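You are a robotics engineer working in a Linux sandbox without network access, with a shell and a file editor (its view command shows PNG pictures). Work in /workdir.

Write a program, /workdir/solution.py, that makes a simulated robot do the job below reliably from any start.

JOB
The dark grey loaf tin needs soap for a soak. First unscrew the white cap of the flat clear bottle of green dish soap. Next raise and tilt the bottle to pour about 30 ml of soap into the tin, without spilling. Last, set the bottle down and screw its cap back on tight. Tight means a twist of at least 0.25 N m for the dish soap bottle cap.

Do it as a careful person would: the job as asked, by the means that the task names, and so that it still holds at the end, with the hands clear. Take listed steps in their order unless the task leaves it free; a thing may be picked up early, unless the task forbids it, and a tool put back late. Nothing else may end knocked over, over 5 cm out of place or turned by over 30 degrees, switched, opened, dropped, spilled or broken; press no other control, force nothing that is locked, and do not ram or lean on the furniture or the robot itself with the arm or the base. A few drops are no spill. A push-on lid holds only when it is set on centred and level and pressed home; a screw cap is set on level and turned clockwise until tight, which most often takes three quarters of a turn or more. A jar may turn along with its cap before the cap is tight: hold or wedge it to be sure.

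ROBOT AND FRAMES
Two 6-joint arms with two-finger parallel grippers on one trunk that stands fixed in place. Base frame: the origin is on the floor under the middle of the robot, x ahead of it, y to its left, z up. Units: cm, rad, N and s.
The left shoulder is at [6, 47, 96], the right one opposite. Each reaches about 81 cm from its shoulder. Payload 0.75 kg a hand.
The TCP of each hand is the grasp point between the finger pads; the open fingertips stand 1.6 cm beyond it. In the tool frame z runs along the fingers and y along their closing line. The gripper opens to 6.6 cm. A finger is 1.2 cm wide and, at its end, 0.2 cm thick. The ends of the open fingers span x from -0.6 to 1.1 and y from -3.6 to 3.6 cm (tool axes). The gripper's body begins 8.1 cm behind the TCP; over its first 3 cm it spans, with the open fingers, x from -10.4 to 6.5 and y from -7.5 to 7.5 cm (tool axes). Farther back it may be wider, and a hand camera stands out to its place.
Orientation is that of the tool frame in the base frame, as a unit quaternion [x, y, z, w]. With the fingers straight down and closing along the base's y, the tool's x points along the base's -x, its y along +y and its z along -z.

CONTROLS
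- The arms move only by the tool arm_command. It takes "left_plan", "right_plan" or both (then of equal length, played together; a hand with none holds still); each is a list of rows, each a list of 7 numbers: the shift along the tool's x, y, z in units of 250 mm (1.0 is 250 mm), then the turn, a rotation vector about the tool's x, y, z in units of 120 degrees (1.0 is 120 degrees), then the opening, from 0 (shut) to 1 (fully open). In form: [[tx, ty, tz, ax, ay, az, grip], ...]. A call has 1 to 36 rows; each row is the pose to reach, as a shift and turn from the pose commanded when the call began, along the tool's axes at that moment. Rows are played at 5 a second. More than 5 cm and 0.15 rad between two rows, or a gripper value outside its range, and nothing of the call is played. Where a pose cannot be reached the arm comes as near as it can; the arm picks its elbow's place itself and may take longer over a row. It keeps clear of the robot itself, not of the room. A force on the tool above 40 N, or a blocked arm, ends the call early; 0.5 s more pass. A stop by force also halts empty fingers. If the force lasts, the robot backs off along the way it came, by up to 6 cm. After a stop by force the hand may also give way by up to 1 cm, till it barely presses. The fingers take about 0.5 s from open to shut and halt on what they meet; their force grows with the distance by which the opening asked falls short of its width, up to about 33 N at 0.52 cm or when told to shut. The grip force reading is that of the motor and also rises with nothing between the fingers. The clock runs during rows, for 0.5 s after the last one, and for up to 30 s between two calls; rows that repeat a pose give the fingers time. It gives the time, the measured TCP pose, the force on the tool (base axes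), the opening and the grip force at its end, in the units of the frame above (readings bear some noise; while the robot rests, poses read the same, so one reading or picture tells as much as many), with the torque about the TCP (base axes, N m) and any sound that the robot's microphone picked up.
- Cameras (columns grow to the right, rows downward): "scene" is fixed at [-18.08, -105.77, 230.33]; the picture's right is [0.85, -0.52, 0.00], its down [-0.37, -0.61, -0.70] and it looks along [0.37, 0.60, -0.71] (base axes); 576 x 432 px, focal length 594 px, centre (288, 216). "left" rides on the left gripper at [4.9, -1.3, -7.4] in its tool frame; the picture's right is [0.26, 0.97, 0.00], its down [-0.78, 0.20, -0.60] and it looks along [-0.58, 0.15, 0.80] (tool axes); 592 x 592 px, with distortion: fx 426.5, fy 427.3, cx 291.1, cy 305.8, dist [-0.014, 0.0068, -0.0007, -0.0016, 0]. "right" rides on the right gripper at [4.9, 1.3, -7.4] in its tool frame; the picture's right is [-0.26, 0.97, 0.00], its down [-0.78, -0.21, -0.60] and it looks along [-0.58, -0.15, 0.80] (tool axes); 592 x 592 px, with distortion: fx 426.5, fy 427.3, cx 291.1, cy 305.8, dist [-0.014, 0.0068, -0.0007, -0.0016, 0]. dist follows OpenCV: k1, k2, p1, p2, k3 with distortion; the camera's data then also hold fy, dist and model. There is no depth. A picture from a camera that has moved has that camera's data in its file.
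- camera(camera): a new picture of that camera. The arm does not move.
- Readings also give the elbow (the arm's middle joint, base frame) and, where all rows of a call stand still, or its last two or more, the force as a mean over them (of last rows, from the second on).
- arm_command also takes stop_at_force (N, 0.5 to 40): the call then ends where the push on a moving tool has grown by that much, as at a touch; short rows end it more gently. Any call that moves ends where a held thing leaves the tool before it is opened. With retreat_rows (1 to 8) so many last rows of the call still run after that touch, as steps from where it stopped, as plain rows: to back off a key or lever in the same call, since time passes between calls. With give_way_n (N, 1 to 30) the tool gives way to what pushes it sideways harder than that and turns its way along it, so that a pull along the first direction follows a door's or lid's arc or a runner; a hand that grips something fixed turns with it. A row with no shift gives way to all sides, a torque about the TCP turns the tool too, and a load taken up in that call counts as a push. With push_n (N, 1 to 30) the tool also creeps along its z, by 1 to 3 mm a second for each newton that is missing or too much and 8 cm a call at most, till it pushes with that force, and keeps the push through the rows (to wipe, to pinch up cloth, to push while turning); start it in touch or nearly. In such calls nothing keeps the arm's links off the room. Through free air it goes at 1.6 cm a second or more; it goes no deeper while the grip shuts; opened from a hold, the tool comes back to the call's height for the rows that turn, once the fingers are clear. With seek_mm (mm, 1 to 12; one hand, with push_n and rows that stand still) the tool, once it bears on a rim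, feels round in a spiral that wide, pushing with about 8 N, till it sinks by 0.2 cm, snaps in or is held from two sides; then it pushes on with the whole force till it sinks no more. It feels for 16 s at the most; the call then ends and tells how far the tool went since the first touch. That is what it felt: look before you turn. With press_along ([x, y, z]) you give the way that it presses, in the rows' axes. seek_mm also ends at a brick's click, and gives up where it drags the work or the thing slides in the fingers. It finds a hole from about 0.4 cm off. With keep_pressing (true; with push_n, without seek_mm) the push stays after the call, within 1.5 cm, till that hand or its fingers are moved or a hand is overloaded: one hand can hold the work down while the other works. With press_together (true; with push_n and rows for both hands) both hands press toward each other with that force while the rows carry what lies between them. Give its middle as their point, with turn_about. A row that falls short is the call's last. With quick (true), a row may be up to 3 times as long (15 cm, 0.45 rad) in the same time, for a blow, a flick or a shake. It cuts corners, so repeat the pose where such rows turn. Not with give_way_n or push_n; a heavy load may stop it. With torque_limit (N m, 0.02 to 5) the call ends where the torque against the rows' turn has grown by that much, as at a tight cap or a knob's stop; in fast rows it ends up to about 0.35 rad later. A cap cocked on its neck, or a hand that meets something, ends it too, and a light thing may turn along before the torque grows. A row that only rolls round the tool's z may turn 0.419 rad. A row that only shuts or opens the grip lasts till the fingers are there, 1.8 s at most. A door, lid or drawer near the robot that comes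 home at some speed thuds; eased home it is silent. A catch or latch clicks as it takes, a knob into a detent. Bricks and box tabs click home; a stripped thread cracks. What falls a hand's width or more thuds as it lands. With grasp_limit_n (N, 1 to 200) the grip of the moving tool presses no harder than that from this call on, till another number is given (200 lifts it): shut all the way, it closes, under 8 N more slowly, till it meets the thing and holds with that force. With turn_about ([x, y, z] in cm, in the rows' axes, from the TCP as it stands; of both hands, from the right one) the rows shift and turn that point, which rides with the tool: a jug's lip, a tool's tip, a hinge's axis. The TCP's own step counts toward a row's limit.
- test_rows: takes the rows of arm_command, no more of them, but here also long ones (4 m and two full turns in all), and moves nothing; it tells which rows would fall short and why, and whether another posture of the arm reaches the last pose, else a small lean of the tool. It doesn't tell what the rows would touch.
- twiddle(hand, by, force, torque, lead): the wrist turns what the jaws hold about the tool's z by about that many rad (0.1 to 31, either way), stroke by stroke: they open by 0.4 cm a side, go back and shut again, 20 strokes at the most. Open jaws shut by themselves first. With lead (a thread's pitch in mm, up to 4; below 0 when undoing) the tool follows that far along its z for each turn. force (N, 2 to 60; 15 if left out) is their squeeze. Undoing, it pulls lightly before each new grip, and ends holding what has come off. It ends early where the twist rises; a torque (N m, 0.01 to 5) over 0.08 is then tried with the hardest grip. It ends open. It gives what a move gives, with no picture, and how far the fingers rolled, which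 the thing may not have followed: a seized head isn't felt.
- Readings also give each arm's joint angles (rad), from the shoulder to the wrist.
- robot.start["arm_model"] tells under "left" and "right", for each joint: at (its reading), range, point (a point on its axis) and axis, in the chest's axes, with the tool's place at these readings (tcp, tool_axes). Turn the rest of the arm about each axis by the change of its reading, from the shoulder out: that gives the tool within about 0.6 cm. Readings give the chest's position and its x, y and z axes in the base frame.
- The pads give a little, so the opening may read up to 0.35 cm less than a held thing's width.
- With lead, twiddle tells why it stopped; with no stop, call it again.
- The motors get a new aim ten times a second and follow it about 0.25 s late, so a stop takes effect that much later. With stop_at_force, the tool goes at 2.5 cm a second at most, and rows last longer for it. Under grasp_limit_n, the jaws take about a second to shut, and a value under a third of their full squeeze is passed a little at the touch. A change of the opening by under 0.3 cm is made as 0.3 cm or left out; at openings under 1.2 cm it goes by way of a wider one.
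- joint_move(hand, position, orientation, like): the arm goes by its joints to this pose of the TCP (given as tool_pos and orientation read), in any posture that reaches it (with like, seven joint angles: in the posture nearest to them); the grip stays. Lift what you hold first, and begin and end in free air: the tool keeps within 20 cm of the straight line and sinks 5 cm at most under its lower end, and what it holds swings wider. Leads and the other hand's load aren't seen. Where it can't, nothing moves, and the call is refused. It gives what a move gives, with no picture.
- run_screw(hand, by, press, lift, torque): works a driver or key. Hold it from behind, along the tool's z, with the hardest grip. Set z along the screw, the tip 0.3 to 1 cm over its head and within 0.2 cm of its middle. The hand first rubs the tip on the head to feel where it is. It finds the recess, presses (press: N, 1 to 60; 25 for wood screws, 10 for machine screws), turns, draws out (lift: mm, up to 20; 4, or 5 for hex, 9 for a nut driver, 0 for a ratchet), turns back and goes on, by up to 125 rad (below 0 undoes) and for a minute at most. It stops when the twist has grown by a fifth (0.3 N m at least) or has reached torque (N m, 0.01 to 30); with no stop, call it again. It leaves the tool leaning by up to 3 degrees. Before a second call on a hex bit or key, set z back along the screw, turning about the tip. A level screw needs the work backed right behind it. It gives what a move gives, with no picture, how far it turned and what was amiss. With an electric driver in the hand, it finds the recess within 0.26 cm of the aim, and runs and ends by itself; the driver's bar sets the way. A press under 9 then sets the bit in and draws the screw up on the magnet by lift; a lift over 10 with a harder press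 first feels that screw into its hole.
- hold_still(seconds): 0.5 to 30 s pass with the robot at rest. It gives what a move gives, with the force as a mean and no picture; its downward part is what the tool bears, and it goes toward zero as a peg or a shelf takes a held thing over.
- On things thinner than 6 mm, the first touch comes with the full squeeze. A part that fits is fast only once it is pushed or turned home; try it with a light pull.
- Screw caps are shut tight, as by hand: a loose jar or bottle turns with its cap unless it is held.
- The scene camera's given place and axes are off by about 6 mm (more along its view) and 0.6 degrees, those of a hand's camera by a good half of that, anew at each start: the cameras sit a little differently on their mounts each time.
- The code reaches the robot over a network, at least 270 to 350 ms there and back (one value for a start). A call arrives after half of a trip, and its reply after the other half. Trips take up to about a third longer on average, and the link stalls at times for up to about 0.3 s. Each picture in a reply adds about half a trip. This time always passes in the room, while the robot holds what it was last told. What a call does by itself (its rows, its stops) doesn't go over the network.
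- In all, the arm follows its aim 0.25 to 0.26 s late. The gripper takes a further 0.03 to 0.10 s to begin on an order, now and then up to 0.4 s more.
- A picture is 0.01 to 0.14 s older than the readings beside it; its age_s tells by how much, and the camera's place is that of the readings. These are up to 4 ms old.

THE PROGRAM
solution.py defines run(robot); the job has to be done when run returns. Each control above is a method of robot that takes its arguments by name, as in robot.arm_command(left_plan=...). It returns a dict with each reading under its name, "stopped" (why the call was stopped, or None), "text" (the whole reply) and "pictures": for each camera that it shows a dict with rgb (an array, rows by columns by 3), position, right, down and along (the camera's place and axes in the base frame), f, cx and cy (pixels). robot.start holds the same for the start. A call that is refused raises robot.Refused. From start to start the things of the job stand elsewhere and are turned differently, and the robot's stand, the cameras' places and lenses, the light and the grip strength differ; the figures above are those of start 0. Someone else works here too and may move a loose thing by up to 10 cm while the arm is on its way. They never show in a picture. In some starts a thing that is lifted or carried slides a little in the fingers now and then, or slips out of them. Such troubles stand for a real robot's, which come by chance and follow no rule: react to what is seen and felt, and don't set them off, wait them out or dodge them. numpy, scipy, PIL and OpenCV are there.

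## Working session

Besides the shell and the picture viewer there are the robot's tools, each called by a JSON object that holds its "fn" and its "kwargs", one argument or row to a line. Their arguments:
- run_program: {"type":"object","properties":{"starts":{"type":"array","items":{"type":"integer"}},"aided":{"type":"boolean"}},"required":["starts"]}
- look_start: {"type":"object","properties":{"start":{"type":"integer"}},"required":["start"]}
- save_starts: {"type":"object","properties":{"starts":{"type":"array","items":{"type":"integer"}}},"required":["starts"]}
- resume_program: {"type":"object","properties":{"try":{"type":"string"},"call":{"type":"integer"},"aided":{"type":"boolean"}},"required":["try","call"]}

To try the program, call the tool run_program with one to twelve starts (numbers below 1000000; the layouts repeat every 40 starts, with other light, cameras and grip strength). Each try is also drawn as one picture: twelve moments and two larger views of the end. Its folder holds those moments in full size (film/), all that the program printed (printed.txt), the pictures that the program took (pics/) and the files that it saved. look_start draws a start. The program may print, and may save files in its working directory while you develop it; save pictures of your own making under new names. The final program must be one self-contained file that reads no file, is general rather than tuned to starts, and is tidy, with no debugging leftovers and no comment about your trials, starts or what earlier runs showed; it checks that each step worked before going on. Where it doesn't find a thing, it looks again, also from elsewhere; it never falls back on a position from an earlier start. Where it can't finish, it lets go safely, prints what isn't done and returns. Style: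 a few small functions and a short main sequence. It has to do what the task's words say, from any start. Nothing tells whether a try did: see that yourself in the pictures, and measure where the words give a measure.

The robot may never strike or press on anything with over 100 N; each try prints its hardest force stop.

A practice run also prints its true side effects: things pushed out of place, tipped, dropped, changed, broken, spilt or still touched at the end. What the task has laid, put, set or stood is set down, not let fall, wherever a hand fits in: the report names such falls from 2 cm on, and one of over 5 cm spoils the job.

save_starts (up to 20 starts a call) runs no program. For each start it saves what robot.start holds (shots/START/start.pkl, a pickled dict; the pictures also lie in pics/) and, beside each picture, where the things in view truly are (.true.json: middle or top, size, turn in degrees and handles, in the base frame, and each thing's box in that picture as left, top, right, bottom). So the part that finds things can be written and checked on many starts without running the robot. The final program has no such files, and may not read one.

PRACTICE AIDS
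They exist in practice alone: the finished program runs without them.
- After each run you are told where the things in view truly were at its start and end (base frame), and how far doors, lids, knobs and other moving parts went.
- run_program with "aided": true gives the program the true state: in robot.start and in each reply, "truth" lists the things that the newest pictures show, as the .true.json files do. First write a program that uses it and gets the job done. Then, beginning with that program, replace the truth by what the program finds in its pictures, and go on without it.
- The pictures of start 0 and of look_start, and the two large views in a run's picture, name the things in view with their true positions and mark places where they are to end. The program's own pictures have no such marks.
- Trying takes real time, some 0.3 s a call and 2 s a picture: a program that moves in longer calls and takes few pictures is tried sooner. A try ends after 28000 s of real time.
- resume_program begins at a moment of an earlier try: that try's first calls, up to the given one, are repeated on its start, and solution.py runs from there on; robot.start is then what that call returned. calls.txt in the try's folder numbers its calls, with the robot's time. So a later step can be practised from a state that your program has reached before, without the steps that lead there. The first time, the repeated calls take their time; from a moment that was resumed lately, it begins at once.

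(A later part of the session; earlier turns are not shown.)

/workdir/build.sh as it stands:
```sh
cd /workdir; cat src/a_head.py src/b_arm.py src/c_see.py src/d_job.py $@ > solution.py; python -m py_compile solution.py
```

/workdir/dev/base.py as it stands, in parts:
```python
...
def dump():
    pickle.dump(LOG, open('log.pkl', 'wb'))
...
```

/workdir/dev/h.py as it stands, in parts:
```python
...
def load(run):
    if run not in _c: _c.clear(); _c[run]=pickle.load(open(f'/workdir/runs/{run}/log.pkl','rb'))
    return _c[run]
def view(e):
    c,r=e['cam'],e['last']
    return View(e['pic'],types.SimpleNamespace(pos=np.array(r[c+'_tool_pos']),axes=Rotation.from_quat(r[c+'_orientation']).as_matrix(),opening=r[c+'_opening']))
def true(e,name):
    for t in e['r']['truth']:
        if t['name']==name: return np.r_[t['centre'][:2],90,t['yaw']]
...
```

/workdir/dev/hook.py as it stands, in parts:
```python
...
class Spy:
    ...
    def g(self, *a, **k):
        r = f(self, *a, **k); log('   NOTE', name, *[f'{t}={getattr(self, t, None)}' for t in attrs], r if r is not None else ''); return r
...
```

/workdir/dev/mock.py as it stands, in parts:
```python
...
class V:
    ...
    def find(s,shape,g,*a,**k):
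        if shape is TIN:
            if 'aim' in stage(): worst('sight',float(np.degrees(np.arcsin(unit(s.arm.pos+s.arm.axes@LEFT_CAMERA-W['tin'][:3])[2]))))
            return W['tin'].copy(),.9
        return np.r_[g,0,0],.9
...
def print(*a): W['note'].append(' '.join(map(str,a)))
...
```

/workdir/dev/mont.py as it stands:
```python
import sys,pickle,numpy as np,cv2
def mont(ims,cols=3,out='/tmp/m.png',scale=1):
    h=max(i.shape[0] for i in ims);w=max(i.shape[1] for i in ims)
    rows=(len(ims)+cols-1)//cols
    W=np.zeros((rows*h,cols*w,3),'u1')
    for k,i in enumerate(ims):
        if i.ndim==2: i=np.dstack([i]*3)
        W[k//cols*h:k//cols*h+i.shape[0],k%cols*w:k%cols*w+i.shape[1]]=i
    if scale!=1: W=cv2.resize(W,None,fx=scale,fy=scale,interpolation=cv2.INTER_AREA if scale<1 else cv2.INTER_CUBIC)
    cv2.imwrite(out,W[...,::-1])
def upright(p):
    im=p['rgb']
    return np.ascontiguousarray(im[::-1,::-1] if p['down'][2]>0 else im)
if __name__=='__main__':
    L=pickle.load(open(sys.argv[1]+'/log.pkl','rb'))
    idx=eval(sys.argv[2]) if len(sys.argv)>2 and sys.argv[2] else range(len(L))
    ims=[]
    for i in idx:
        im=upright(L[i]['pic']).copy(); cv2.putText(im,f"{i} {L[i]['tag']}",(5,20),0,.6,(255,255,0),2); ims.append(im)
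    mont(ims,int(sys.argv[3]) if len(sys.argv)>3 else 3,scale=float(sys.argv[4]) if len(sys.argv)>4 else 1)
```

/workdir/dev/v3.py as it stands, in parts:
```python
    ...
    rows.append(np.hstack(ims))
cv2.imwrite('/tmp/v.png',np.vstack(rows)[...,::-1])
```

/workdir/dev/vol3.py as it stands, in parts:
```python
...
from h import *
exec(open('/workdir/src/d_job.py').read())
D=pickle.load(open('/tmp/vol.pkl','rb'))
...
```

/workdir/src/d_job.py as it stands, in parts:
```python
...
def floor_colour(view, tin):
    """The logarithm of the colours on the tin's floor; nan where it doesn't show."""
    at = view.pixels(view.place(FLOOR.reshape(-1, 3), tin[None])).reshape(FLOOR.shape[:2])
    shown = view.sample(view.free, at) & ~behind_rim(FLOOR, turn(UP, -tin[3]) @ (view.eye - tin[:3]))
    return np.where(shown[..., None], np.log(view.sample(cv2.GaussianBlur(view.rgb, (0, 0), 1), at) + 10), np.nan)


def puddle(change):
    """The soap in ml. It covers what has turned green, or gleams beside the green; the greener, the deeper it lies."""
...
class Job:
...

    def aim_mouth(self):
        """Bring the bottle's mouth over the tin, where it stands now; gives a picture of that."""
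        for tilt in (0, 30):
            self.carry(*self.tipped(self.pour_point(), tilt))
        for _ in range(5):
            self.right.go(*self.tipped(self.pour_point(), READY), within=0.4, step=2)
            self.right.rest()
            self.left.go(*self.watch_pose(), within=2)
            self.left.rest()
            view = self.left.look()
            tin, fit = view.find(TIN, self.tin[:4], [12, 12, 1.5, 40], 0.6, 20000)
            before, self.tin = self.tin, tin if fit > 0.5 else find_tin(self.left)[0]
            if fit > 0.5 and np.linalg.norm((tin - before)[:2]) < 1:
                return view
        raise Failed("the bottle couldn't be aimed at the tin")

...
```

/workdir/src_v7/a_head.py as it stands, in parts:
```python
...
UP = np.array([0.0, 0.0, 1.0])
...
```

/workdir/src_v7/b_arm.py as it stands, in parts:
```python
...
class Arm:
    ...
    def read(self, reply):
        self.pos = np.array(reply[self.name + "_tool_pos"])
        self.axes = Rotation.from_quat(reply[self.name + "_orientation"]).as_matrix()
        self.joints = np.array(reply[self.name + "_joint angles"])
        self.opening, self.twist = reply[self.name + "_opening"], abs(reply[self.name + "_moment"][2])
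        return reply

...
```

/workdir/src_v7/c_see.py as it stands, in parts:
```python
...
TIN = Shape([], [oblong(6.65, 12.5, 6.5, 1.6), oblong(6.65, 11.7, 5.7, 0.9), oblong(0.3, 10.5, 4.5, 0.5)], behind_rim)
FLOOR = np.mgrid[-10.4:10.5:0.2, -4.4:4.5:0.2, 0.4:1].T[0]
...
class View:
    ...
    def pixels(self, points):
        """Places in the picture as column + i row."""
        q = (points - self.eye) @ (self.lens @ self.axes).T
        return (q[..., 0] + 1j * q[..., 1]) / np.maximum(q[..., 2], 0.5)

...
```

{"fn": "resume_program", "kwargs": {
  "try": "045_start107",
  "call": 164
}}

```text
start 107: the program ran to its end; ended at 425 s after 8 calls; force stops 0; side effects: dish soap tipped; spilled 65 ml or g; dish soap is still touched; dish soap/cap is still touched; something was spilt; picture: runs/051_start107/film.png
truly, at the start (base frame, cm): dish soap bottle middle [53.3, -6.1, 100.7], turned -120.0 degrees; loaf tin middle [52.0, 20.0, 93.5], turned -68.0 degrees; porridge bowl middle [60.5, 43.5, 93.4], turned -90.0 degrees; dish brush middle [32.0, 80.0, 92.0], turned -90.0 degrees; used fork middle [60.0, 56.0, 91.1], turned -6.0 degrees; greasy spoon middle [60.0, 61.0, 90.9], turned 3.0 degrees; mug of coffee middle [59.0, 71.5, 94.7], turned -120.0 degrees
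truly, at the end (base frame, cm): dish soap bottle middle [48.5, -5.0, 109.6], turned -152.0 degrees; loaf tin middle [52.0, 20.0, 93.5], turned -68.0 degrees; dish soap bottle cap middle [43.8, 31.8, 123.6], turned 100.0 degrees; used mug middle [71.0, 6.5, 94.7], turned -140.0 degrees; porridge bowl middle [60.5, 43.5, 93.4], turned -90.0 degrees; china salt pot middle [82.2, -1.2, 93.7], turned -90.0 degrees; top drawer middle [47.5, 18.4, 77.4], slid to 0.0 (shut 0.0, open 42.0); olive oil bottle cap middle [87.7, -5.8, 105.6], turned -93.0 degrees; furred glass middle [79.0, 17.0, 94.6], turned -90.0 degrees; sink stopper middle [83.5, 6.5, 91.3], turned -90.0 degrees; olive oil bottle middle [87.7, -5.8, 98.1], turned -93.0 degrees; tomato middle [74.4, 39.8, 92.6]; used fork middle [60.0, 56.0, 91.1], turned -6.0 degrees
truly, parts that move: top drawer slides from 0 (shut) to 420 (open) mm: 0 at the start, 0 to 0 on the way, 0 at the end; spray bottle trigger turns from 0 (shut) to 20 (open) degrees: -0 at the start, -0 to -0 on the way, -0 at the end
```

{"fn": "resume_program", "kwargs": {
  "try": "042_start100",
  "call": 104
}}

```text
start 100: the program ran to its end; ended at 340 s after 8 calls; force stops 0; side effects: dish soap tipped; spilled 115 ml or g; dish soap is still touched; dish soap/cap is still touched; something was spilt; picture: runs/052_start100/film.png
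truly, at the start (base frame, cm): dish soap bottle middle [59.6, -16.5, 100.7], turned 158.0 degrees; loaf tin middle [55.0, 22.2, 93.5], turned -177.0 degrees; dish brush middle [32.0, 75.0, 92.0], turned -90.0 degrees; porridge bowl middle [60.5, 38.5, 93.4], turned -90.0 degrees; used fork middle [60.0, 51.0, 91.1], turned -6.0 degrees; mug of coffee middle [59.0, 66.5, 94.7], turned -120.0 degrees; greasy spoon middle [60.0, 56.0, 90.9], turned 3.0 degrees; dish soap bottle cap middle [59.6, -16.5, 110.8], turned 158.0 degrees
truly, at the end (base frame, cm): dish soap bottle middle [45.0, -2.4, 108.9], turned -150.0 degrees; loaf tin middle [55.0, 22.2, 93.5], turned -177.0 degrees; dish soap bottle cap middle [44.9, 33.3, 123.0], turned 177.0 degrees; used mug middle [71.0, 1.5, 94.7], turned -140.0 degrees; porridge bowl middle [60.5, 38.5, 93.4], turned -90.0 degrees; top drawer middle [47.5, 13.4, 77.4], slid to 0.0 (shut 0.0, open 42.0); furred glass middle [79.0, 12.0, 94.6], turned -90.0 degrees; used fork middle [60.0, 51.0, 91.1], turned -6.0 degrees; china salt pot middle [82.2, -6.2, 93.7], turned -90.0 degrees; tomato middle [74.4, 34.8, 92.6]; kettle switch middle [73.3, 48.3, 93.8], turned to 0.0 degrees (shut 0.0, open 14.0); greasy spoon middle [60.0, 56.0, 90.9], turned 3.0 degrees; sink stopper middle [83.5, 1.5, 91.3], turned -90.0 degrees; kettle lid middle [83.1, 53.5, 111.5], turned to -0.0 degrees (shut 0.0, open 82.0)
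truly, parts that move: tap spout turns from 0 (shut) to -70 (open) degrees: 0 at the start, 0 to 0 on the way, 0 at the end; tap lever turns from 0 (shut) to 26 (open) degrees: 0 at the start, 0 to 0 on the way, 0 at the end; tap temperature collar turns from 0 (shut) to 88 (open) degrees: -0 at the start, -0 to -0 on the way, -0 at the end; kettle switch turns from 0 (shut) to 14 (open) degrees: 0 at the start, 0 to 0 on the way, 0 at the end; kettle lid turns from 0 (shut) to 82 (open) degrees: -0 at the start, -0 to -0 on the way, -0 at the end; top drawer slides from 0 (shut) to 420 (open) mm: 0 at the start, 0 to 0 on the way, 0 at the end
```

{"fn": "resume_program", "kwargs": {
  "try": "042_start100",
  "call": 146
}}

```text
start 100: the program ran to its end; ended at 396 s after 8 calls; force stops 0; side effects: dish soap tipped; spilled 104 ml or g; dish soap is still touched; dish soap/cap is still touched; something was spilt; picture: runs/053_start100/film.png
truly, at the start (base frame, cm): dish soap bottle middle [59.6, -16.5, 100.7], turned 158.0 degrees; loaf tin middle [55.0, 22.2, 93.5], turned -177.0 degrees; dish brush middle [32.0, 75.0, 92.0], turned -90.0 degrees; porridge bowl middle [60.5, 38.5, 93.4], turned -90.0 degrees; used fork middle [60.0, 51.0, 91.1], turned -6.0 degrees; mug of coffee middle [59.0, 66.5, 94.7], turned -120.0 degrees; greasy spoon middle [60.0, 56.0, 90.9], turned 3.0 degrees; dish soap bottle cap middle [59.6, -16.5, 110.8], turned 158.0 degrees
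truly, at the end (base frame, cm): dish soap bottle middle [45.7, -3.4, 108.4], turned -150.0 degrees; loaf tin middle [55.0, 22.2, 93.5], turned -177.0 degrees; dish soap bottle cap middle [44.9, 33.3, 123.1], turned 177.0 degrees; used mug middle [71.0, 1.5, 94.7], turned -140.0 degrees; porridge bowl middle [60.5, 38.5, 93.4], turned -90.0 degrees; top drawer middle [47.5, 13.4, 77.4], slid to 0.0 (shut 0.0, open 42.0); furred glass middle [79.0, 12.0, 94.6], turned -90.0 degrees; used fork middle [60.0, 51.0, 91.1], turned -6.0 degrees; china salt pot middle [82.2, -6.2, 93.7], turned -90.0 degrees; tomato middle [74.4, 34.8, 92.6]; kettle switch middle [73.3, 48.3, 93.8], turned to 0.0 degrees (shut 0.0, open 14.0); sink stopper middle [83.5, 1.5, 91.3], turned -90.0 degrees; greasy spoon middle [60.0, 56.0, 90.9], turned 3.0 degrees; olive oil bottle cap middle [87.7, -10.8, 105.6], turned -93.0 degrees; kettle lid middle [83.1, 53.5, 111.5], turned to -0.0 degrees (shut 0.0, open 82.0)
truly, parts that move: top drawer slides from 0 (shut) to 420 (open) mm: 0 at the start, 0 to 0 on the way, 0 at the end; kettle switch turns from 0 (shut) to 14 (open) degrees: 0 at the start, 0 to 0 on the way, 0 at the end; kettle lid turns from 0 (shut) to 82 (open) degrees: -0 at the start, -0 to -0 on the way, -0 at the end
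```

```bash
cd /workdir && cat > dev/v5.py <<'EOF'
import sys; sys.path.insert(0,'dev')
from h import *
ims=[]
for a in sys.argv[1:]:
    L=load(a); P=[e for e in L if e['tag']=='pour'] or L; e=P[-1]; v=view(e); t=true(e,'loaf tin')
    if t is None: t=np.r_[v.eye[:2]+[15,-10],90]
    c=v.pixels(t[:3]+2*UP); im=(255*(v.rgb/255)**.7).astype('u1'); k=1.15
    ims.append(cv2.warpAffine(im,np.array([[k,0,190-k*c.real],[0,k,190-k*c.imag]]),(380,380),flags=cv2.INTER_CUBIC)); cv2.putText(ims[-1],a,(4,16),0,.5,(255,255,0),1)
while len(ims)%4: ims.append(0*ims[0])
cv2.imwrite('/tmp/v.png',np.vstack([np.hstack(ims[i:i+4]) for i in range(0,len(ims),4)])[...,::-1])
EOF
cp dev/v5.py /tmp/v5.py; python - <<'EOF'
import sys; sys.path.insert(0,'/workdir/dev')
from h import *
ims=[]
for a,i in (('042_start100',None),('053_start100',0),('045_start107',None),('051_start107',0)):
    L=load(a); e=[e for e in L if e['tag']=='pour'][-1] if i is None else L[0]
    im=np.asarray(e['pic']['rgb'],'u1'); ims.append(cv2.resize((255*(im/255)**.7).astype('u1'),(450,450),interpolation=cv2.INTER_AREA))
cv2.imwrite('/tmp/v.png',np.hstack(ims)[...,::-1])
EOF
sed -n '140,147p' runs/042_start100/calls.txt; head -3 runs/053_start100/calls.txt; cat runs/053_start100/out.txt | cut -c1-150; cat runs/052_start100/out.txt | cut -c1-150
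```

```text
140 336.9 s camera
141 339.0 s arm_command
142 340.9 s arm_command
143 341.2 s camera
144 343.4 s arm_command
145 345.2 s arm_command
146 345.6 s camera
147 347.1 s arm_command
1 7.3 s arm_command
2 10.2 s arm_command
3 10.6 s camera
1 347s r sync [ 54.2   13.31 107.69] o3.9 q[ 1.01  1.02  0.53 -1.57  0.44  0.26] F[-11. -16.   4.] Mz-0.25   
2 351s r go [ 44.38  -0.67 107.17] o3.9 q[ 1.06  0.36  1.72 -2.21  0.74  1.07] F[10. 17. -5.] Mz0.23   
3 353s r go [ 44.21  -0.79 108.55] o3.9 q[ 1.06  0.34  1.72 -2.22  0.73  1.07] F[  1.   4. -11.] Mz-0.34   
4 360s r roll [ 44.16  -0.78 109.15] o3.84 q[ 1.06  0.33  1.71 -2.23  0.74 -0.49] F[ 4. 10. -6.] Mz-0.14   
5 376s r  [ 44.14  -0.86 109.63] o3.84 q[ 1.06  0.33  1.71 -2.23  0.74 -0.5 ] F[ 4.  6. -5.] Mz-0.03   
6 392s r  [ 44.12  -0.92 109.94] o3.84 q[ 1.06  0.32  1.71 -2.23  0.74 -0.5 ] F[ 2.  3. -3.] Mz0.02   
7 PIC0 left 
8 396s r roll [ 44.15  -1.06 110.06] o3.84 q[ 1.06  0.32  1.71 -2.22  0.74  1.06] F[ 4.  6. -2.] Mz-0.17   
1 291s r sync [ 54.16  13.31 107.54] o3.9 q[ 1.01  1.02  0.54 -1.59  0.44  0.3 ] F[-12. -18.   3.] Mz-0.22   
2 295s r go [ 44.31  -0.59 106.99] o3.81 q[ 1.06  0.36  1.72 -2.23  0.74  1.1 ] F[10. 16. -6.] Mz0.23   
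3 296s r go [ 44.15  -0.84 108.29] o3.81 q[ 1.06  0.34  1.73 -2.23  0.74  1.1 ] F[  2.   2. -11.] Mz0.14   
4 304s r roll [ 44.07  -0.86 109.16] o3.78 q[ 1.06  0.33  1.72 -2.23  0.74 -0.47] F[ 2.  4. -6.] Mz-0.17   
5 319s r  [ 44.06  -0.88 109.71] o3.78 q[ 1.06  0.33  1.72 -2.23  0.74 -0.48] F[ 3.  5. -4.] Mz-0.04   
6 335s r  [ 44.02  -0.92 109.95] o3.78 q[ 1.06  0.32  1.72 -2.23  0.74 -0.48] F[ 2.  4. -3.] Mz0.01   
7 PIC0 left 
8 340s r roll [ 43.98  -0.91 110.03] o3.71 q[ 1.06  0.32  1.72 -2.23  0.74  1.08] F[ 2.  4. -1.] Mz0.16   
```

View /tmp/v.png

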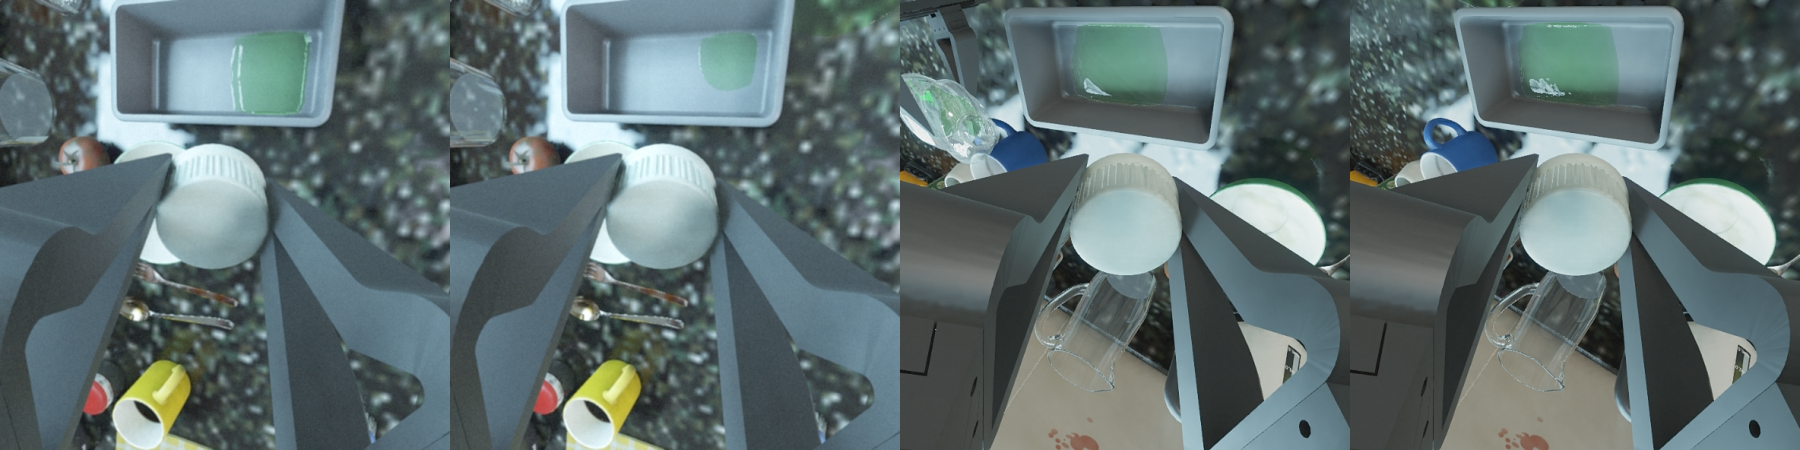

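```bash
cd /workdir && ls runs/053_start100 runs/053_start100/pics | tr '\n' ' '; ls runs/037_start49/pics | tr '\n' ' '; ls runs/042_start100/pics | tail -24 | tr '\n' ' '
```

```text
runs/053_start100: calls.txt film film.png log.pkl out.txt pics printed.txt solution.py  runs/053_start100/pics: 179_left.json 179_left.png 188_left.json 188_left.png 191_left.json 191_left.png 200_left.json 200_left.png 147_left.json 147_left.png 150_left.json 150_left.png 153_left.json 153_left.png 157_left.json 157_left.png 160_left.json 160_left.png 163_left.json 163_left.png 166_left.json 166_left.png 170_left.json 170_left.png 173_left.json 173_left.png 176_left.json 176_left.png 197_left.json 197_left.png 199_left.json 199_left.png 
```

```bash
cd /workdir && cat runs/053_start100/pics/*.json | head -c 900; echo; ls runs/053_start100/film | tr '\n' ' '; ls runs/042_start100/pics | head -60 | grep png| tr '\n' ' '; python - <<'EOF'
import sys; sys.path.insert(0,'/workdir/dev')
from h import *
ims=[]
for f in sorted(glob.glob('/workdir/runs/053_start100/pics/*.png')+glob.glob('/workdir/runs/037_start49/pics/*.png')):
    im=cv2.imread(f); ims.append(cv2.resize((255*(im/255)**.7).astype('u1'),(400,400),interpolation=cv2.INTER_AREA)); print(f)
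cv2.imwrite('/tmp/v.png',np.hstack(ims))
EOF
```

```text
{"position": [42.15, 31.91, 131.88], "right": [-0.9498, -0.0813, -0.3022], "down": [-0.1439, 0.971, 0.191], "along": [0.2779, 0.2249, -0.9339], "f": 426.5, "cx": 291.1, "cy": 305.8, "fy": 427.3, "dist": [-0.014, 0.0068, -0.0007, -0.0016, 0], "model": "radial", "age_s": 0.105}{"position": [42.11, 31.92, 131.92], "right": [-0.9495, -0.0813, -0.3033], "down": [-0.1441, 0.971, 0.1909], "along": [0.279, 0.225, -0.9336], "f": 426.5, "cx": 291.1, "cy": 305.8, "fy": 427.3, "dist": [-0.014, 0.0068, -0.0007, -0.0016, 0], "model": "radial", "age_s": 0.108}
00_289s.png 01_306s.png 02_306s.png 03_323s.png 04_323s.png 05_341s.png 06_341s.png 07_360s.png 08_360s.png 09_392s.png 10_392s.png 11_396s.png 000_left.png 000_right.png 000_scene.png 004_left.png 008_right.png 011_right.png 014_right.png 024_left.png 051_left.png 054_left.png 057_left.png 072_left.png 075_left.png 078_left.png 085_right.png 087_right.png 097_left.png 099_left.png 102_left.png 131_left.png 134_left.png 137_left.png 141_left.png 144_left.png 147_left.png 150_left.png 153_left.png 157_left.png 160_left.png 163_left.png /workdir/runs/037_start49/pics/191_left.png
/workdir/runs/037_start49/pics/200_left.png
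/workdir/runs/053_start100/pics/179_left.png
/workdir/runs/053_start100/pics/188_left.png
```

View /tmp/v.png

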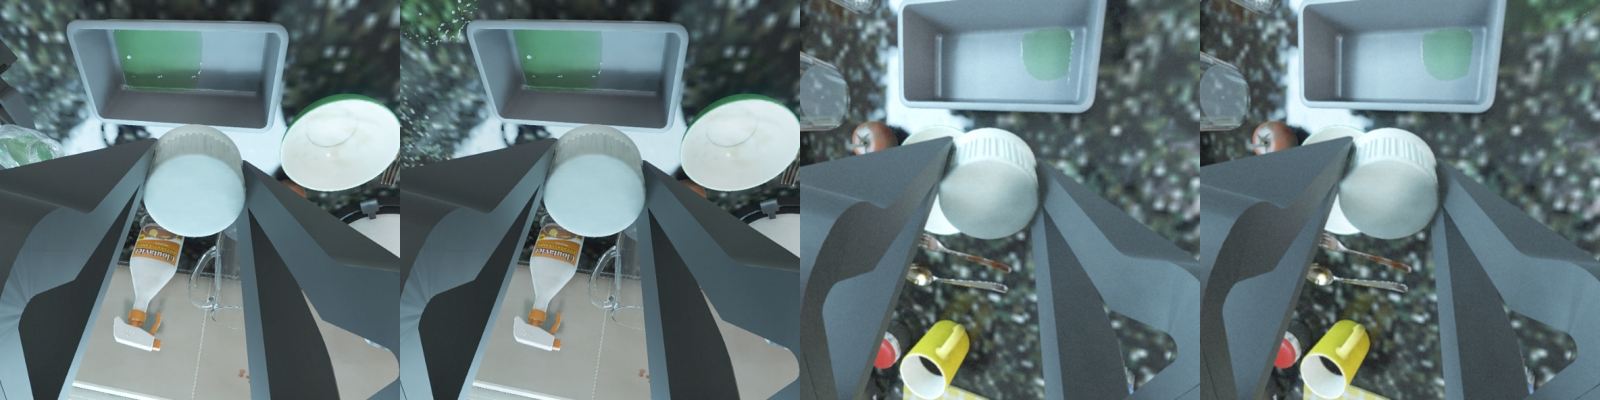

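```bash
cd /workdir && cat > dev/vol4.py <<'EOF'
import sys,json,os; sys.path.insert(0,'dev')
from h import *
exec(open('/workdir/src/d_job.py').read())
from PIL import Image
PAIRS=[('027',52,30,31,30),('027',56,32,33,31),('027',43,34,35,37),('027',49,36,37,42),('027',57,38,39,39),('027',55,40,41,29),('042',80,46,47,28),('045',104,48,49,26),('045',107,50,51,40),('042',100,52,53,11)]
out=[]
for run,s,a,b,t in PAIRS:
    L=load(f'{run}_start{s}'); first=[e for e in L if e['tag'].startswith('aim_mouth')][-1]; tin=first['fits'][-1][1]
    F=sorted((sorted(glob.glob(f'runs/{k:03d}_start{s}/pics/*.png'))[0] for k in (a,b)),key=os.path.basename); C=[]
    for f in F:
        pic=json.load(open(f[:-3]+'json')); pic['rgb']=np.array(Image.open(f).convert('RGB'))
        v=view(dict(first,pic=pic)); p,fit=v.find(TIN,tin[:4],[3,3,1.5,10],0.4,8000); C.append(floor_colour(v,p))
    c=C[1]-C[0]; g=c@[-.5,1,-.5]; m=ndimage.binary_erosion(g>.06,iterations=2); g75=np.percentile(g[m],75); d=np.clip(.06+.95*g75,.24,.42); V=puddle(c)
    orig=puddle(floor_colour(view([e for e in L if e['tag']=='pour'][-1]),tin)-floor_colour(view(first),tin))
    print(s,f'true {t} est {V:.1f} (original try {orig:.1f}) A{V/d:.0f} g50 {np.median(g[m]):.3f} g75 {g75:.3f} depth {t/(V/d):.3f} centre{FLOOR[m].mean(0)[:2]} shown {np.isfinite(g).mean():.2f}')
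    out.append((s,t,c))
pickle.dump(out,open('/tmp/vol4.pkl','wb'))
EOF
python dev/vol4.py
```

```text
52 true 30 est 28.7 (original try 30.5) A102 g50 0.227 g75 0.235 depth 0.296 centre[-4.36  0.03] shown 1.00
56 true 31 est 28.9 (original try 30.7) A100 g50 0.201 g75 0.240 depth 0.309 centre[-3.73 -1.41] shown 0.71
43 true 37 est 36.0 (original try 35.7) A112 g50 0.261 g75 0.276 depth 0.331 centre[-3.71 -0.08] shown 1.00
49 true 42 est 43.1 (original try 43.2) A105 g50 0.302 g75 0.368 depth 0.399 centre[3.82 0.3 ] shown 0.91
57 true 39 est 38.4 (original try 38.0) A108 g50 0.292 g75 0.312 depth 0.362 centre[-4.06 -0.08] shown 1.00
55 true 29 est 30.6 (original try 31.0) A102 g50 0.224 g75 0.253 depth 0.284 centre[ 0.89 -0.44] shown 0.99
80 true 28 est 28.3 (original try 26.5) A82 g50 0.273 g75 0.300 depth 0.341 centre[-5.56 -0.14] shown 1.00
104 true 26 est 27.0 (original try 25.8) A94 g50 0.222 g75 0.239 depth 0.276 centre[-0.24 -0.24] shown 1.00
107 true 40 est 40.1 (original try 34.0) A118 g50 0.267 g75 0.294 depth 0.338 centre[ 1.52 -0.17] shown 1.00
100 true 11 est 11.5 (original try 28.4) A43 g50 0.201 g75 0.216 depth 0.255 centre[-6.1  -1.44] shown 1.00
```

```bash
cd /workdir && sh build.sh dev/hook.py && python dev/mock.py 1 0 2>&1 | tail -12 | cut -c1-160
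```

```text
30 25.0 [50.5 24.2] [30.5 15.5 90. ] ['drag3', 'About 30 ml of 30 ml are in the tin; the cap is tight.']
37 25.0 [51.  21.8] [30.5 22.5 90. ] ['drag2', 'About 30 ml of 30 ml are in the tin; the cap is tight.']
lim [(0.03, 10, 'overview<find_bottle<open_bottle'), (0.03, 13, 'overview<find_bottle<open_bottle'), (0.03, 38, 'overview<find_tin<pull_tin')]
LR [(4.37, 1, 'from_above<unscrew<open_bottle'), (4.37, 2, 'from_above<unscrew<open_bottle'), (4.37, 4, 'from_above<unscrew<open_bottle')]
handtin [(2.26, 39, 'roll<pour'), (2.32, 15, 'roll<pour'), (2.33, 5, 'roll<pour')]
handB [(3.06, 17, 'drag_tin<drag<return_tin'), (14.67, 18, 'overview<find_bottle<open_bottle'), (15.09, 39, 'overview<find_bottle<open_bottle')]
Lbottle [(10.19, 18, 'set_down<close_bottle'), (12.1, 24, 'set_down<close_bottle'), (12.16, 38, 'set_down<close_bottle')]
tilt [(40.0, 11, 'aim_mouth<pour'), (34.68, 37, 'aim_mouth<pour'), (34.68, 34, 'aim_mouth<pour')]
tiltmax [(70.0, 39, 'aim_mouth<pour'), (70.0, 38, 'aim_mouth<pour'), (70.0, 37, 'aim_mouth<pour')]
Btin [(3.08, 24, 'carry<raise_bottle<pour'), (3.19, 38, 'carry<raise_bottle<pour'), (3.76, 37, 'carry<raise_bottle<pour')]
LRpour [(12.93, 8, 'roll<pour'), (12.95, 2, 'roll<pour'), (13.14, 22, 'roll<pour')]
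sight [(54.38, 16, 'find<aim_mouth<pour'), (54.4, 39, 'find<aim_mouth<pour'), (56.24, 29, 'find<aim_mouth<pour')]
```

{"fn": "run_program", "kwargs": {
  "starts": [101,111,93,114,115,116,118,119,83,89,96,97],
  "aided": true
}}

```text
start 101: the program ran to its end; ended at 466 s after 202 calls; force stops 0; side effects: none; picture: runs/054_start101/film.png
truly, at the start (base frame, cm): dish soap bottle middle [57.3, -4.9, 100.7], turned 105.0 degrees; loaf tin middle [53.0, 24.3, 93.5], turned 86.0 degrees; porridge bowl middle [60.5, 48.5, 93.4], turned -90.0 degrees; dish brush middle [32.0, 85.0, 92.0], turned -90.0 degrees; used fork middle [60.0, 61.0, 91.1], turned -6.0 degrees
truly, at the end (base frame, cm): dish soap bottle middle [30.5, 20.4, 100.7], turned 70.0 degrees; loaf tin middle [53.0, 24.3, 93.5], turned 86.0 degrees; dish soap bottle cap middle [30.5, 20.4, 110.8], turned 125.0 degrees; top drawer middle [47.5, 23.4, 77.4], slid to 0.0 (shut 0.0, open 42.0); porridge bowl middle [60.5, 48.5, 93.4], turned -90.0 degrees
truly, parts that move: tap spout turns from 0 (shut) to -70 (open) degrees: 0 at the start, 0 to 0 on the way, 0 at the end; tap lever turns from 0 (shut) to 26 (open) degrees: 0 at the start, 0 to 0 on the way, 0 at the end; tap temperature collar turns from 0 (shut) to 88 (open) degrees: -0 at the start, -0 to -0 on the way, -0 at the end; top drawer slides from 0 (shut) to 420 (open) mm: 0 at the start, 0 to 0 on the way, 0 at the end; spray bottle trigger turns from 0 (shut) to 20 (open) degrees: -0 at the start, -0 to -0 on the way, -0 at the end
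About 31 ml of 30 ml are in the tin; the cap is tight.

start 111: the program ran to its end; ended at 494 s after 225 calls; force stops 0; side effects: none; picture: runs/054_start111/film.png
truly, at the start (base frame, cm): dish soap bottle middle [56.3, -23.2, 100.7], turned -172.0 degrees; loaf tin middle [50.5, 10.0, 93.5], turned 115.0 degrees; dish brush middle [32.0, 70.0, 92.0], turned -90.0 degrees; dish soap bottle cap middle [56.3, -23.2, 110.8], turned -172.0 degrees; mug of coffee middle [59.0, 61.5, 94.7], turned -120.0 degrees; porridge bowl middle [60.5, 33.5, 93.4], turned -90.0 degrees; used fork middle [60.0, 46.0, 91.1], turned -6.0 degrees; greasy spoon middle [60.0, 51.0, 90.9], turned 3.0 degrees
truly, at the end (base frame, cm): dish soap bottle middle [26.3, 21.6, 100.7], turned -107.0 degrees; loaf tin middle [50.5, 10.0, 93.5], turned 115.0 degrees; dish soap bottle cap middle [26.3, 21.6, 110.8], turned -104.0 degrees; top drawer middle [47.5, 8.4, 77.4], slid to 0.0 (shut 0.0, open 42.0); mug of coffee middle [59.0, 61.5, 94.7], turned -120.0 degrees
truly, parts that move: tap spout turns from 0 (shut) to -70 (open) degrees: 0 at the start, 0 to 0 on the way, 0 at the end; tap lever turns from 0 (shut) to 26 (open) degrees: 0 at the start, 0 to 0 on the way, 0 at the end; tap temperature collar turns from 0 (shut) to 88 (open) degrees: -0 at the start, -0 to -0 on the way, -0 at the end; top drawer slides from 0 (shut) to 420 (open) mm: 0 at the start, 0 to 0 on the way, 0 at the end; kettle switch turns from 0 (shut) to 14 (open) degrees: 0 at the start, 0 to 0 on the way, 0 at the end; kettle lid turns from 0 (shut) to 82 (open) degrees: -0 at the start, -0 to -0 on the way, -0 at the end; spray bottle trigger turns from 0 (shut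) to 20 (open) degrees: -0 at the start, -0 to -0 on the way, -0 at the end
About 29 ml of 30 ml are in the tin; the cap is tight.

start 93: the program ran to its end; ended at 490 s after 195 calls; force stops 0; side effects: none; picture: runs/054_start93/film.png
truly, at the start (base frame, cm): dish soap bottle middle [66.8, -20.9, 100.7], turned 102.0 degrees; loaf tin middle [59.4, 13.3, 93.5], turned 174.0 degrees; dish brush middle [32.0, 70.0, 92.0], turned -90.0 degrees; mug of coffee middle [59.0, 61.5, 94.7], turned -120.0 degrees; porridge bowl middle [60.5, 33.5, 93.4], turned -90.0 degrees; used fork middle [60.0, 46.0, 91.1], turned -6.0 degrees; greasy spoon middle [60.0, 51.0, 90.9], turned 3.0 degrees
truly, at the end (base frame, cm): dish soap bottle middle [30.7, 18.3, 100.7], turned 66.0 degrees; loaf tin middle [59.4, 13.3, 93.5], turned 173.0 degrees; dish soap bottle cap middle [30.7, 18.3, 110.8], turned 118.0 degrees; dish brush middle [32.0, 70.0, 92.0], turned -90.0 degrees; top drawer middle [47.5, 8.4, 77.4], slid to 0.0 (shut 0.0, open 42.0)
truly, parts that move: tap spout turns from 0 (shut) to -70 (open) degrees: 0 at the start, 0 to 0 on the way, 0 at the end; tap lever turns from 0 (shut) to 26 (open) degrees: 0 at the start, 0 to 0 on the way, 0 at the end; tap temperature collar turns from 0 (shut) to 88 (open) degrees: -0 at the start, -0 to -0 on the way, -0 at the end; spray bottle trigger turns from 0 (shut) to 20 (open) degrees: -0 at the start, -0 to -0 on the way, -0 at the end; top drawer slides from 0 (shut) to 420 (open) mm: 0 at the start, 0 to 0 on the way, 0 at the end; kettle lid turns from 0 (shut) to 82 (open) degrees: -0 at the start, -0 to -0 on the way, -0 at the end; kettle switch turns from 0 (shut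) to 14 (open) degrees: 0 at the start, 0 to 0 on the way, 0 at the end
About 28 ml of 30 ml are in the tin; the cap is tight.

start 114: the program ran to its end; ended at 465 s after 206 calls; force stops 0; side effects: none; picture: runs/054_start114/film.png
truly, at the start (base frame, cm): dish soap bottle middle [54.9, -0.8, 100.7], turned 46.0 degrees; loaf tin middle [52.8, 24.6, 93.5], turned -164.0 degrees; porridge bowl middle [60.5, 43.5, 93.4], turned -90.0 degrees; dish brush middle [32.0, 80.0, 92.0], turned -90.0 degrees; used fork middle [60.0, 56.0, 91.1], turned -6.0 degrees; greasy spoon middle [60.0, 61.0, 90.9], turned 3.0 degrees; mug of coffee middle [59.0, 71.5, 94.7], turned -120.0 degrees
truly, at the end (base frame, cm): dish soap bottle middle [35.1, 18.3, 100.7], turned 68.0 degrees; loaf tin middle [52.9, 23.7, 93.5], turned -157.0 degrees; dish soap bottle cap middle [35.1, 18.3, 110.8], turned 121.0 degrees; top drawer middle [47.5, 18.4, 77.4], slid to 0.0 (shut 0.0, open 42.0); used mug middle [71.0, 6.5, 94.7], turned -140.0 degrees; porridge bowl middle [60.5, 43.5, 93.4], turned -90.0 degrees
truly, parts that move: top drawer slides from 0 (shut) to 420 (open) mm: 0 at the start, 0 to 0 on the way, 0 at the end; second drawer slides from 0 (shut) to 420 (open) mm: 0 at the start, 0 to 0 on the way, 0 at the end; spray bottle trigger turns from 0 (shut) to 20 (open) degrees: -0 at the start, -0 to -0 on the way, -0 at the end
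About 29 ml of 30 ml are in the tin; the cap is tight.

start 115: the program ran to its end; ended at 437 s after 193 calls; force stops 0; side effects: none; picture: runs/054_start115/film.png
truly, at the start (base frame, cm): dish soap bottle middle [56.1, -10.4, 100.7], turned -106.0 degrees; loaf tin middle [55.0, 18.5, 93.5], turned 95.0 degrees; porridge bowl middle [60.5, 43.5, 93.4], turned -90.0 degrees; dish brush middle [32.0, 80.0, 92.0], turned -90.0 degrees; used fork middle [60.0, 56.0, 91.1], turned -6.0 degrees; greasy spoon middle [60.0, 61.0, 90.9], turned 3.0 degrees; mug of coffee middle [59.0, 71.5, 94.7], turned -120.0 degrees
truly, at the end (base frame, cm): dish soap bottle middle [31.7, 20.9, 100.7], turned -110.0 degrees; loaf tin middle [55.0, 18.5, 93.5], turned 95.0 degrees; dish soap bottle cap middle [31.7, 20.9, 110.8], turned -58.0 degrees; top drawer middle [47.5, 18.4, 77.4], slid to 0.0 (shut 0.0, open 42.0); dish brush middle [32.0, 80.0, 92.0], turned -90.0 degrees; porridge bowl middle [60.5, 43.5, 93.4], turned -90.0 degrees
truly, parts that move: tap lever turns from 0 (shut) to 26 (open) degrees: 0 at the start, 0 to 0 on the way, 0 at the end; tap spout turns from 0 (shut) to -70 (open) degrees: 0 at the start, 0 to 0 on the way, 0 at the end; tap temperature collar turns from 0 (shut) to 88 (open) degrees: -0 at the start, -0 to -0 on the way, -0 at the end; top drawer slides from 0 (shut) to 420 (open) mm: 0 at the start, 0 to 0 on the way, 0 at the end; spray bottle trigger turns from 0 (shut) to 20 (open) degrees: -0 at the start, -0 to -0 on the way, -0 at the end
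About 25 ml of 30 ml are in the tin; the cap is tight.

start 116: the program ran to its end; ended at 197 s after 44 calls; force stops 0; side effects: dish soap tipped; picture: runs/054_start116/film.png
truly, at the start (base frame, cm): dish soap bottle middle [66.7, -22.2, 100.7], turned -91.0 degrees; loaf tin middle [57.0, 17.0, 93.5], turned 0.0 degrees; dish brush middle [32.0, 70.0, 92.0], turned -90.0 degrees; mug of coffee middle [59.0, 61.5, 94.7], turned -120.0 degrees; porridge bowl middle [60.5, 33.5, 93.4], turned -90.0 degrees; used fork middle [60.0, 46.0, 91.1], turned -6.0 degrees; greasy spoon middle [60.0, 51.0, 90.9], turned 3.0 degrees; dish soap bottle cap middle [66.7, -22.2, 110.8], turned -91.0 degrees
truly, at the end (base frame, cm): dish soap bottle middle [47.9, -14.3, 92.2], turned -14.0 degrees; loaf tin middle [57.0, 17.0, 93.5], turned 0.0 degrees; dish brush middle [32.0, 70.0, 92.0], turned -90.0 degrees; mug of coffee middle [59.0, 61.5, 94.7], turned -120.0 degrees
truly, parts that move: tap spout turns from 0 (shut) to -70 (open) degrees: 0 at the start, 0 to 0 on the way, 0 at the end; tap lever turns from 0 (shut) to 26 (open) degrees: 0 at the start, 0 to 0 on the way, 0 at the end; spray bottle trigger turns from 0 (shut) to 20 (open) degrees: -0 at the start, -0 to -0 on the way, -0 at the end; top drawer slides from 0 (shut) to 420 (open) mm: 0 at the start, 0 to 0 on the way, 0 at the end
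Beginning again: the right hand lost what it held
The job is not finished: the bottle is not to be seen
About 0 ml of 30 ml are in the tin; the cap is tight.

start 118: the program ran to its end; ended at 475 s after 208 calls; force stops 0; side effects: none; picture: runs/054_start118/film.png
truly, at the start (base frame, cm): dish soap bottle middle [54.2, 3.9, 100.7], turned 88.0 degrees; loaf tin middle [51.3, 24.8, 93.5], turned 71.0 degrees; porridge bowl middle [60.5, 48.5, 93.4], turned -90.0 degrees; dish brush middle [32.0, 85.0, 92.0], turned -90.0 degrees; used fork middle [60.0, 61.0, 91.1], turned -6.0 degrees
truly, at the end (base frame, cm): dish soap bottle middle [33.8, 18.8, 100.7], turned 66.0 degrees; loaf tin middle [51.3, 24.8, 93.5], turned 71.0 degrees; dish soap bottle cap middle [33.8, 18.8, 110.8], turned 128.0 degrees; top drawer middle [47.5, 23.4, 77.4], slid to 0.0 (shut 0.0, open 42.0)
truly, parts that move: tap spout turns from 0 (shut) to -70 (open) degrees: 0 at the start, 0 to 0 on the way, 0 at the end; top drawer slides from 0 (shut) to 420 (open) mm: 0 at the start, 0 to 0 on the way, 0 at the end; spray bottle trigger turns from 0 (shut) to 20 (open) degrees: -0 at the start, -0 to -0 on the way, -0 at the end
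About 30 ml of 30 ml are in the tin; the cap is tight.

start 119: the program ran to its end; ended at 466 s after 213 calls; force stops 0; side effects: none; picture: runs/054_start119/film.png
truly, at the start (base frame, cm): dish soap bottle middle [56.1, -20.4, 100.7], turned 165.0 degrees; loaf tin middle [52.0, -0.6, 93.5], turned 89.0 degrees; dish brush middle [32.0, 60.0, 92.0], turned -90.0 degrees; mug of coffee middle [59.0, 51.5, 94.7], turned -120.0 degrees; dish soap bottle cap middle [56.1, -20.4, 110.8], turned 165.0 degrees; greasy spoon middle [60.0, 41.0, 90.9], turned 3.0 degrees; used fork middle [60.0, 36.0, 91.1], turned -6.0 degrees; porridge bowl middle [60.5, 23.5, 93.4], turned -90.0 degrees
truly, at the end (base frame, cm): dish soap bottle middle [34.4, 18.2, 100.7], turned -116.0 degrees; loaf tin middle [52.0, -0.6, 93.5], turned 89.0 degrees; dish soap bottle cap middle [34.4, 18.2, 110.8], turned -62.0 degrees; porridge bowl middle [60.5, 23.5, 93.4], turned -90.0 degrees
truly, parts that move: spray bottle trigger turns from 0 (shut) to 20 (open) degrees: -0 at the start, -0 to -0 on the way, -0 at the end; kettle switch turns from 0 (shut) to 14 (open) degrees: 0 at the start, 0 to 0 on the way, 0 at the end; top drawer slides from 0 (shut) to 420 (open) mm: 0 at the start, 0 to 0 on the way, 0 at the end; kettle lid turns from 0 (shut) to 82 (open) degrees: -0 at the start, -0 to -0 on the way, -0 at the end; dial turns from 0 (shut) to 355 (open) degrees: 0 at the start, 0 to 0 on the way, 0 at the end
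About 28 ml of 30 ml are in the tin; the cap is tight.

start 83: the program ran to its end; ended at 451 s after 211 calls; force stops 0; side effects: none; picture: runs/054_start83/film.png
truly, at the start (base frame, cm): dish soap bottle middle [67.7, -16.9, 100.7], turned 115.0 degrees; loaf tin middle [58.3, 18.2, 93.5], turned -7.0 degrees; dish brush middle [37.0, 75.0, 92.0], turned -90.0 degrees; porridge bowl middle [65.5, 38.5, 93.4], turned -90.0 degrees
truly, at the end (base frame, cm): dish soap bottle middle [35.9, 22.5, 100.7], turned -116.0 degrees; loaf tin middle [58.3, 18.2, 93.5], turned -7.0 degrees; dish soap bottle cap middle [35.9, 22.5, 110.8], turned -65.0 degrees; top drawer middle [52.5, 13.4, 77.4], slid to 0.0 (shut 0.0, open 42.0); dish brush middle [37.0, 75.0, 92.0], turned -90.0 degrees
truly, parts that move: tap spout turns from 0 (shut) to -70 (open) degrees: 0 at the start, 0 to 0 on the way, 0 at the end; tap lever turns from 0 (shut) to 26 (open) degrees: 0 at the start, 0 to 0 on the way, 0 at the end; tap temperature collar turns from 0 (shut) to 88 (open) degrees: -0 at the start, -0 to -0 on the way, -0 at the end; top drawer slides from 0 (shut) to 420 (open) mm: 0 at the start, 0 to 0 on the way, 0 at the end; spray bottle trigger turns from 0 (shut) to 20 (open) degrees: -0 at the start, -0 to -0 on the way, -0 at the end; kettle switch turns from 0 (shut) to 14 (open) degrees: 0 at the start, 0 to 0 on the way, 0 at the end; second drawer slides from 0 (shut) to 420 (open) mm: 0 at the start, 0 to 0 on the way, 0 at the end
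About 29 ml of 30 ml are in the tin; the cap is tight.

start 89: the program ran to its end; ended at 468 s after 216 calls; force stops 0; side effects: none; picture: runs/054_start89/film.png
truly, at the start (base frame, cm): dish soap bottle middle [51.4, -2.8, 100.7], turned 35.0 degrees; loaf tin middle [52.0, 27.0, 93.5], turned -90.0 degrees; porridge bowl middle [60.5, 48.5, 93.4], turned -90.0 degrees; dish brush middle [32.0, 85.0, 92.0], turned -90.0 degrees; used fork middle [60.0, 61.0, 91.1], turned -6.0 degrees
truly, at the end (base frame, cm): dish soap bottle middle [30.1, 20.5, 100.7], turned 69.0 degrees; loaf tin middle [52.0, 27.0, 93.5], turned -90.0 degrees; dish soap bottle cap middle [30.1, 20.5, 110.8], turned 111.0 degrees; top drawer middle [47.5, 23.4, 77.4], slid to 0.0 (shut 0.0, open 42.0); porridge bowl middle [60.5, 48.5, 93.4], turned -90.0 degrees
truly, parts that move: tap lever turns from 0 (shut) to 26 (open) degrees: 0 at the start, 0 to 0 on the way, 0 at the end; top drawer slides from 0 (shut) to 420 (open) mm: 0 at the start, 0 to 0 on the way, 0 at the end; spray bottle trigger turns from 0 (shut) to 20 (open) degrees: -0 at the start, -0 to -0 on the way, -0 at the end
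About 30 ml of 30 ml are in the tin; the cap is tight.

start 96: the program ran to its end; ended at 494 s after 228 calls; force stops 0; side effects: none; picture: runs/054_start96/film.png
truly, at the start (base frame, cm): dish soap bottle middle [69.1, -11.8, 100.7], turned -27.0 degrees; loaf tin middle [62.3, 14.7, 93.5], turned 73.0 degrees; dish brush middle [42.0, 80.0, 92.0], turned -90.0 degrees
truly, at the end (base frame, cm): dish soap bottle middle [40.6, 19.0, 100.7], turned 61.0 degrees; loaf tin middle [62.3, 14.7, 93.5], turned 73.0 degrees; dish soap bottle cap middle [40.6, 19.0, 110.8], turned 110.0 degrees; top drawer middle [57.5, 18.4, 77.4], slid to 0.0 (shut 0.0, open 42.0); dish brush middle [42.0, 80.0, 92.0], turned -90.0 degrees
truly, parts that move: tap spout turns from 0 (shut) to -70 (open) degrees: 0 at the start, 0 to 0 on the way, 0 at the end; tap lever turns from 0 (shut) to 26 (open) degrees: 0 at the start, 0 to 0 on the way, 0 at the end; tap temperature collar turns from 0 (shut) to 88 (open) degrees: -0 at the start, -0 to -0 on the way, -0 at the end; top drawer slides from 0 (shut) to 420 (open) mm: 0 at the start, 0 to 0 on the way, 0 at the end; spray bottle trigger turns from 0 (shut) to 20 (open) degrees: -0 at the start, -0 to -0 on the way, -0 at the end
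About 30 ml of 30 ml are in the tin; the cap is tight.

start 97: the program ran to its end; ended at 546 s after 239 calls; force stops 0; side effects: none; picture: runs/054_start97/film.png
truly, at the start (base frame, cm): dish soap bottle middle [55.1, -4.9, 100.7], turned -15.0 degrees; loaf tin middle [67.1, 22.0, 93.5], turned -3.0 degrees; dish brush middle [42.0, 80.0, 92.0], turned -90.0 degrees
truly, at the end (base frame, cm): dish soap bottle middle [37.2, 23.2, 100.7], turned 67.0 degrees; loaf tin middle [66.4, 22.5, 93.5], turned 3.0 degrees; dish soap bottle cap middle [37.2, 23.2, 110.8], turned 115.0 degrees; top drawer middle [57.5, 18.4, 77.4], slid to 0.0 (shut 0.0, open 42.0)
truly, parts that move: top drawer slides from 0 (shut) to 420 (open) mm: 0 at the start, 0 to 0 on the way, 0 at the end; second drawer slides from 0 (shut) to 420 (open) mm: 0 at the start, 0 to 0 on the way, 0 at the end
About 29 ml of 30 ml are in the tin; the cap is tight.
```

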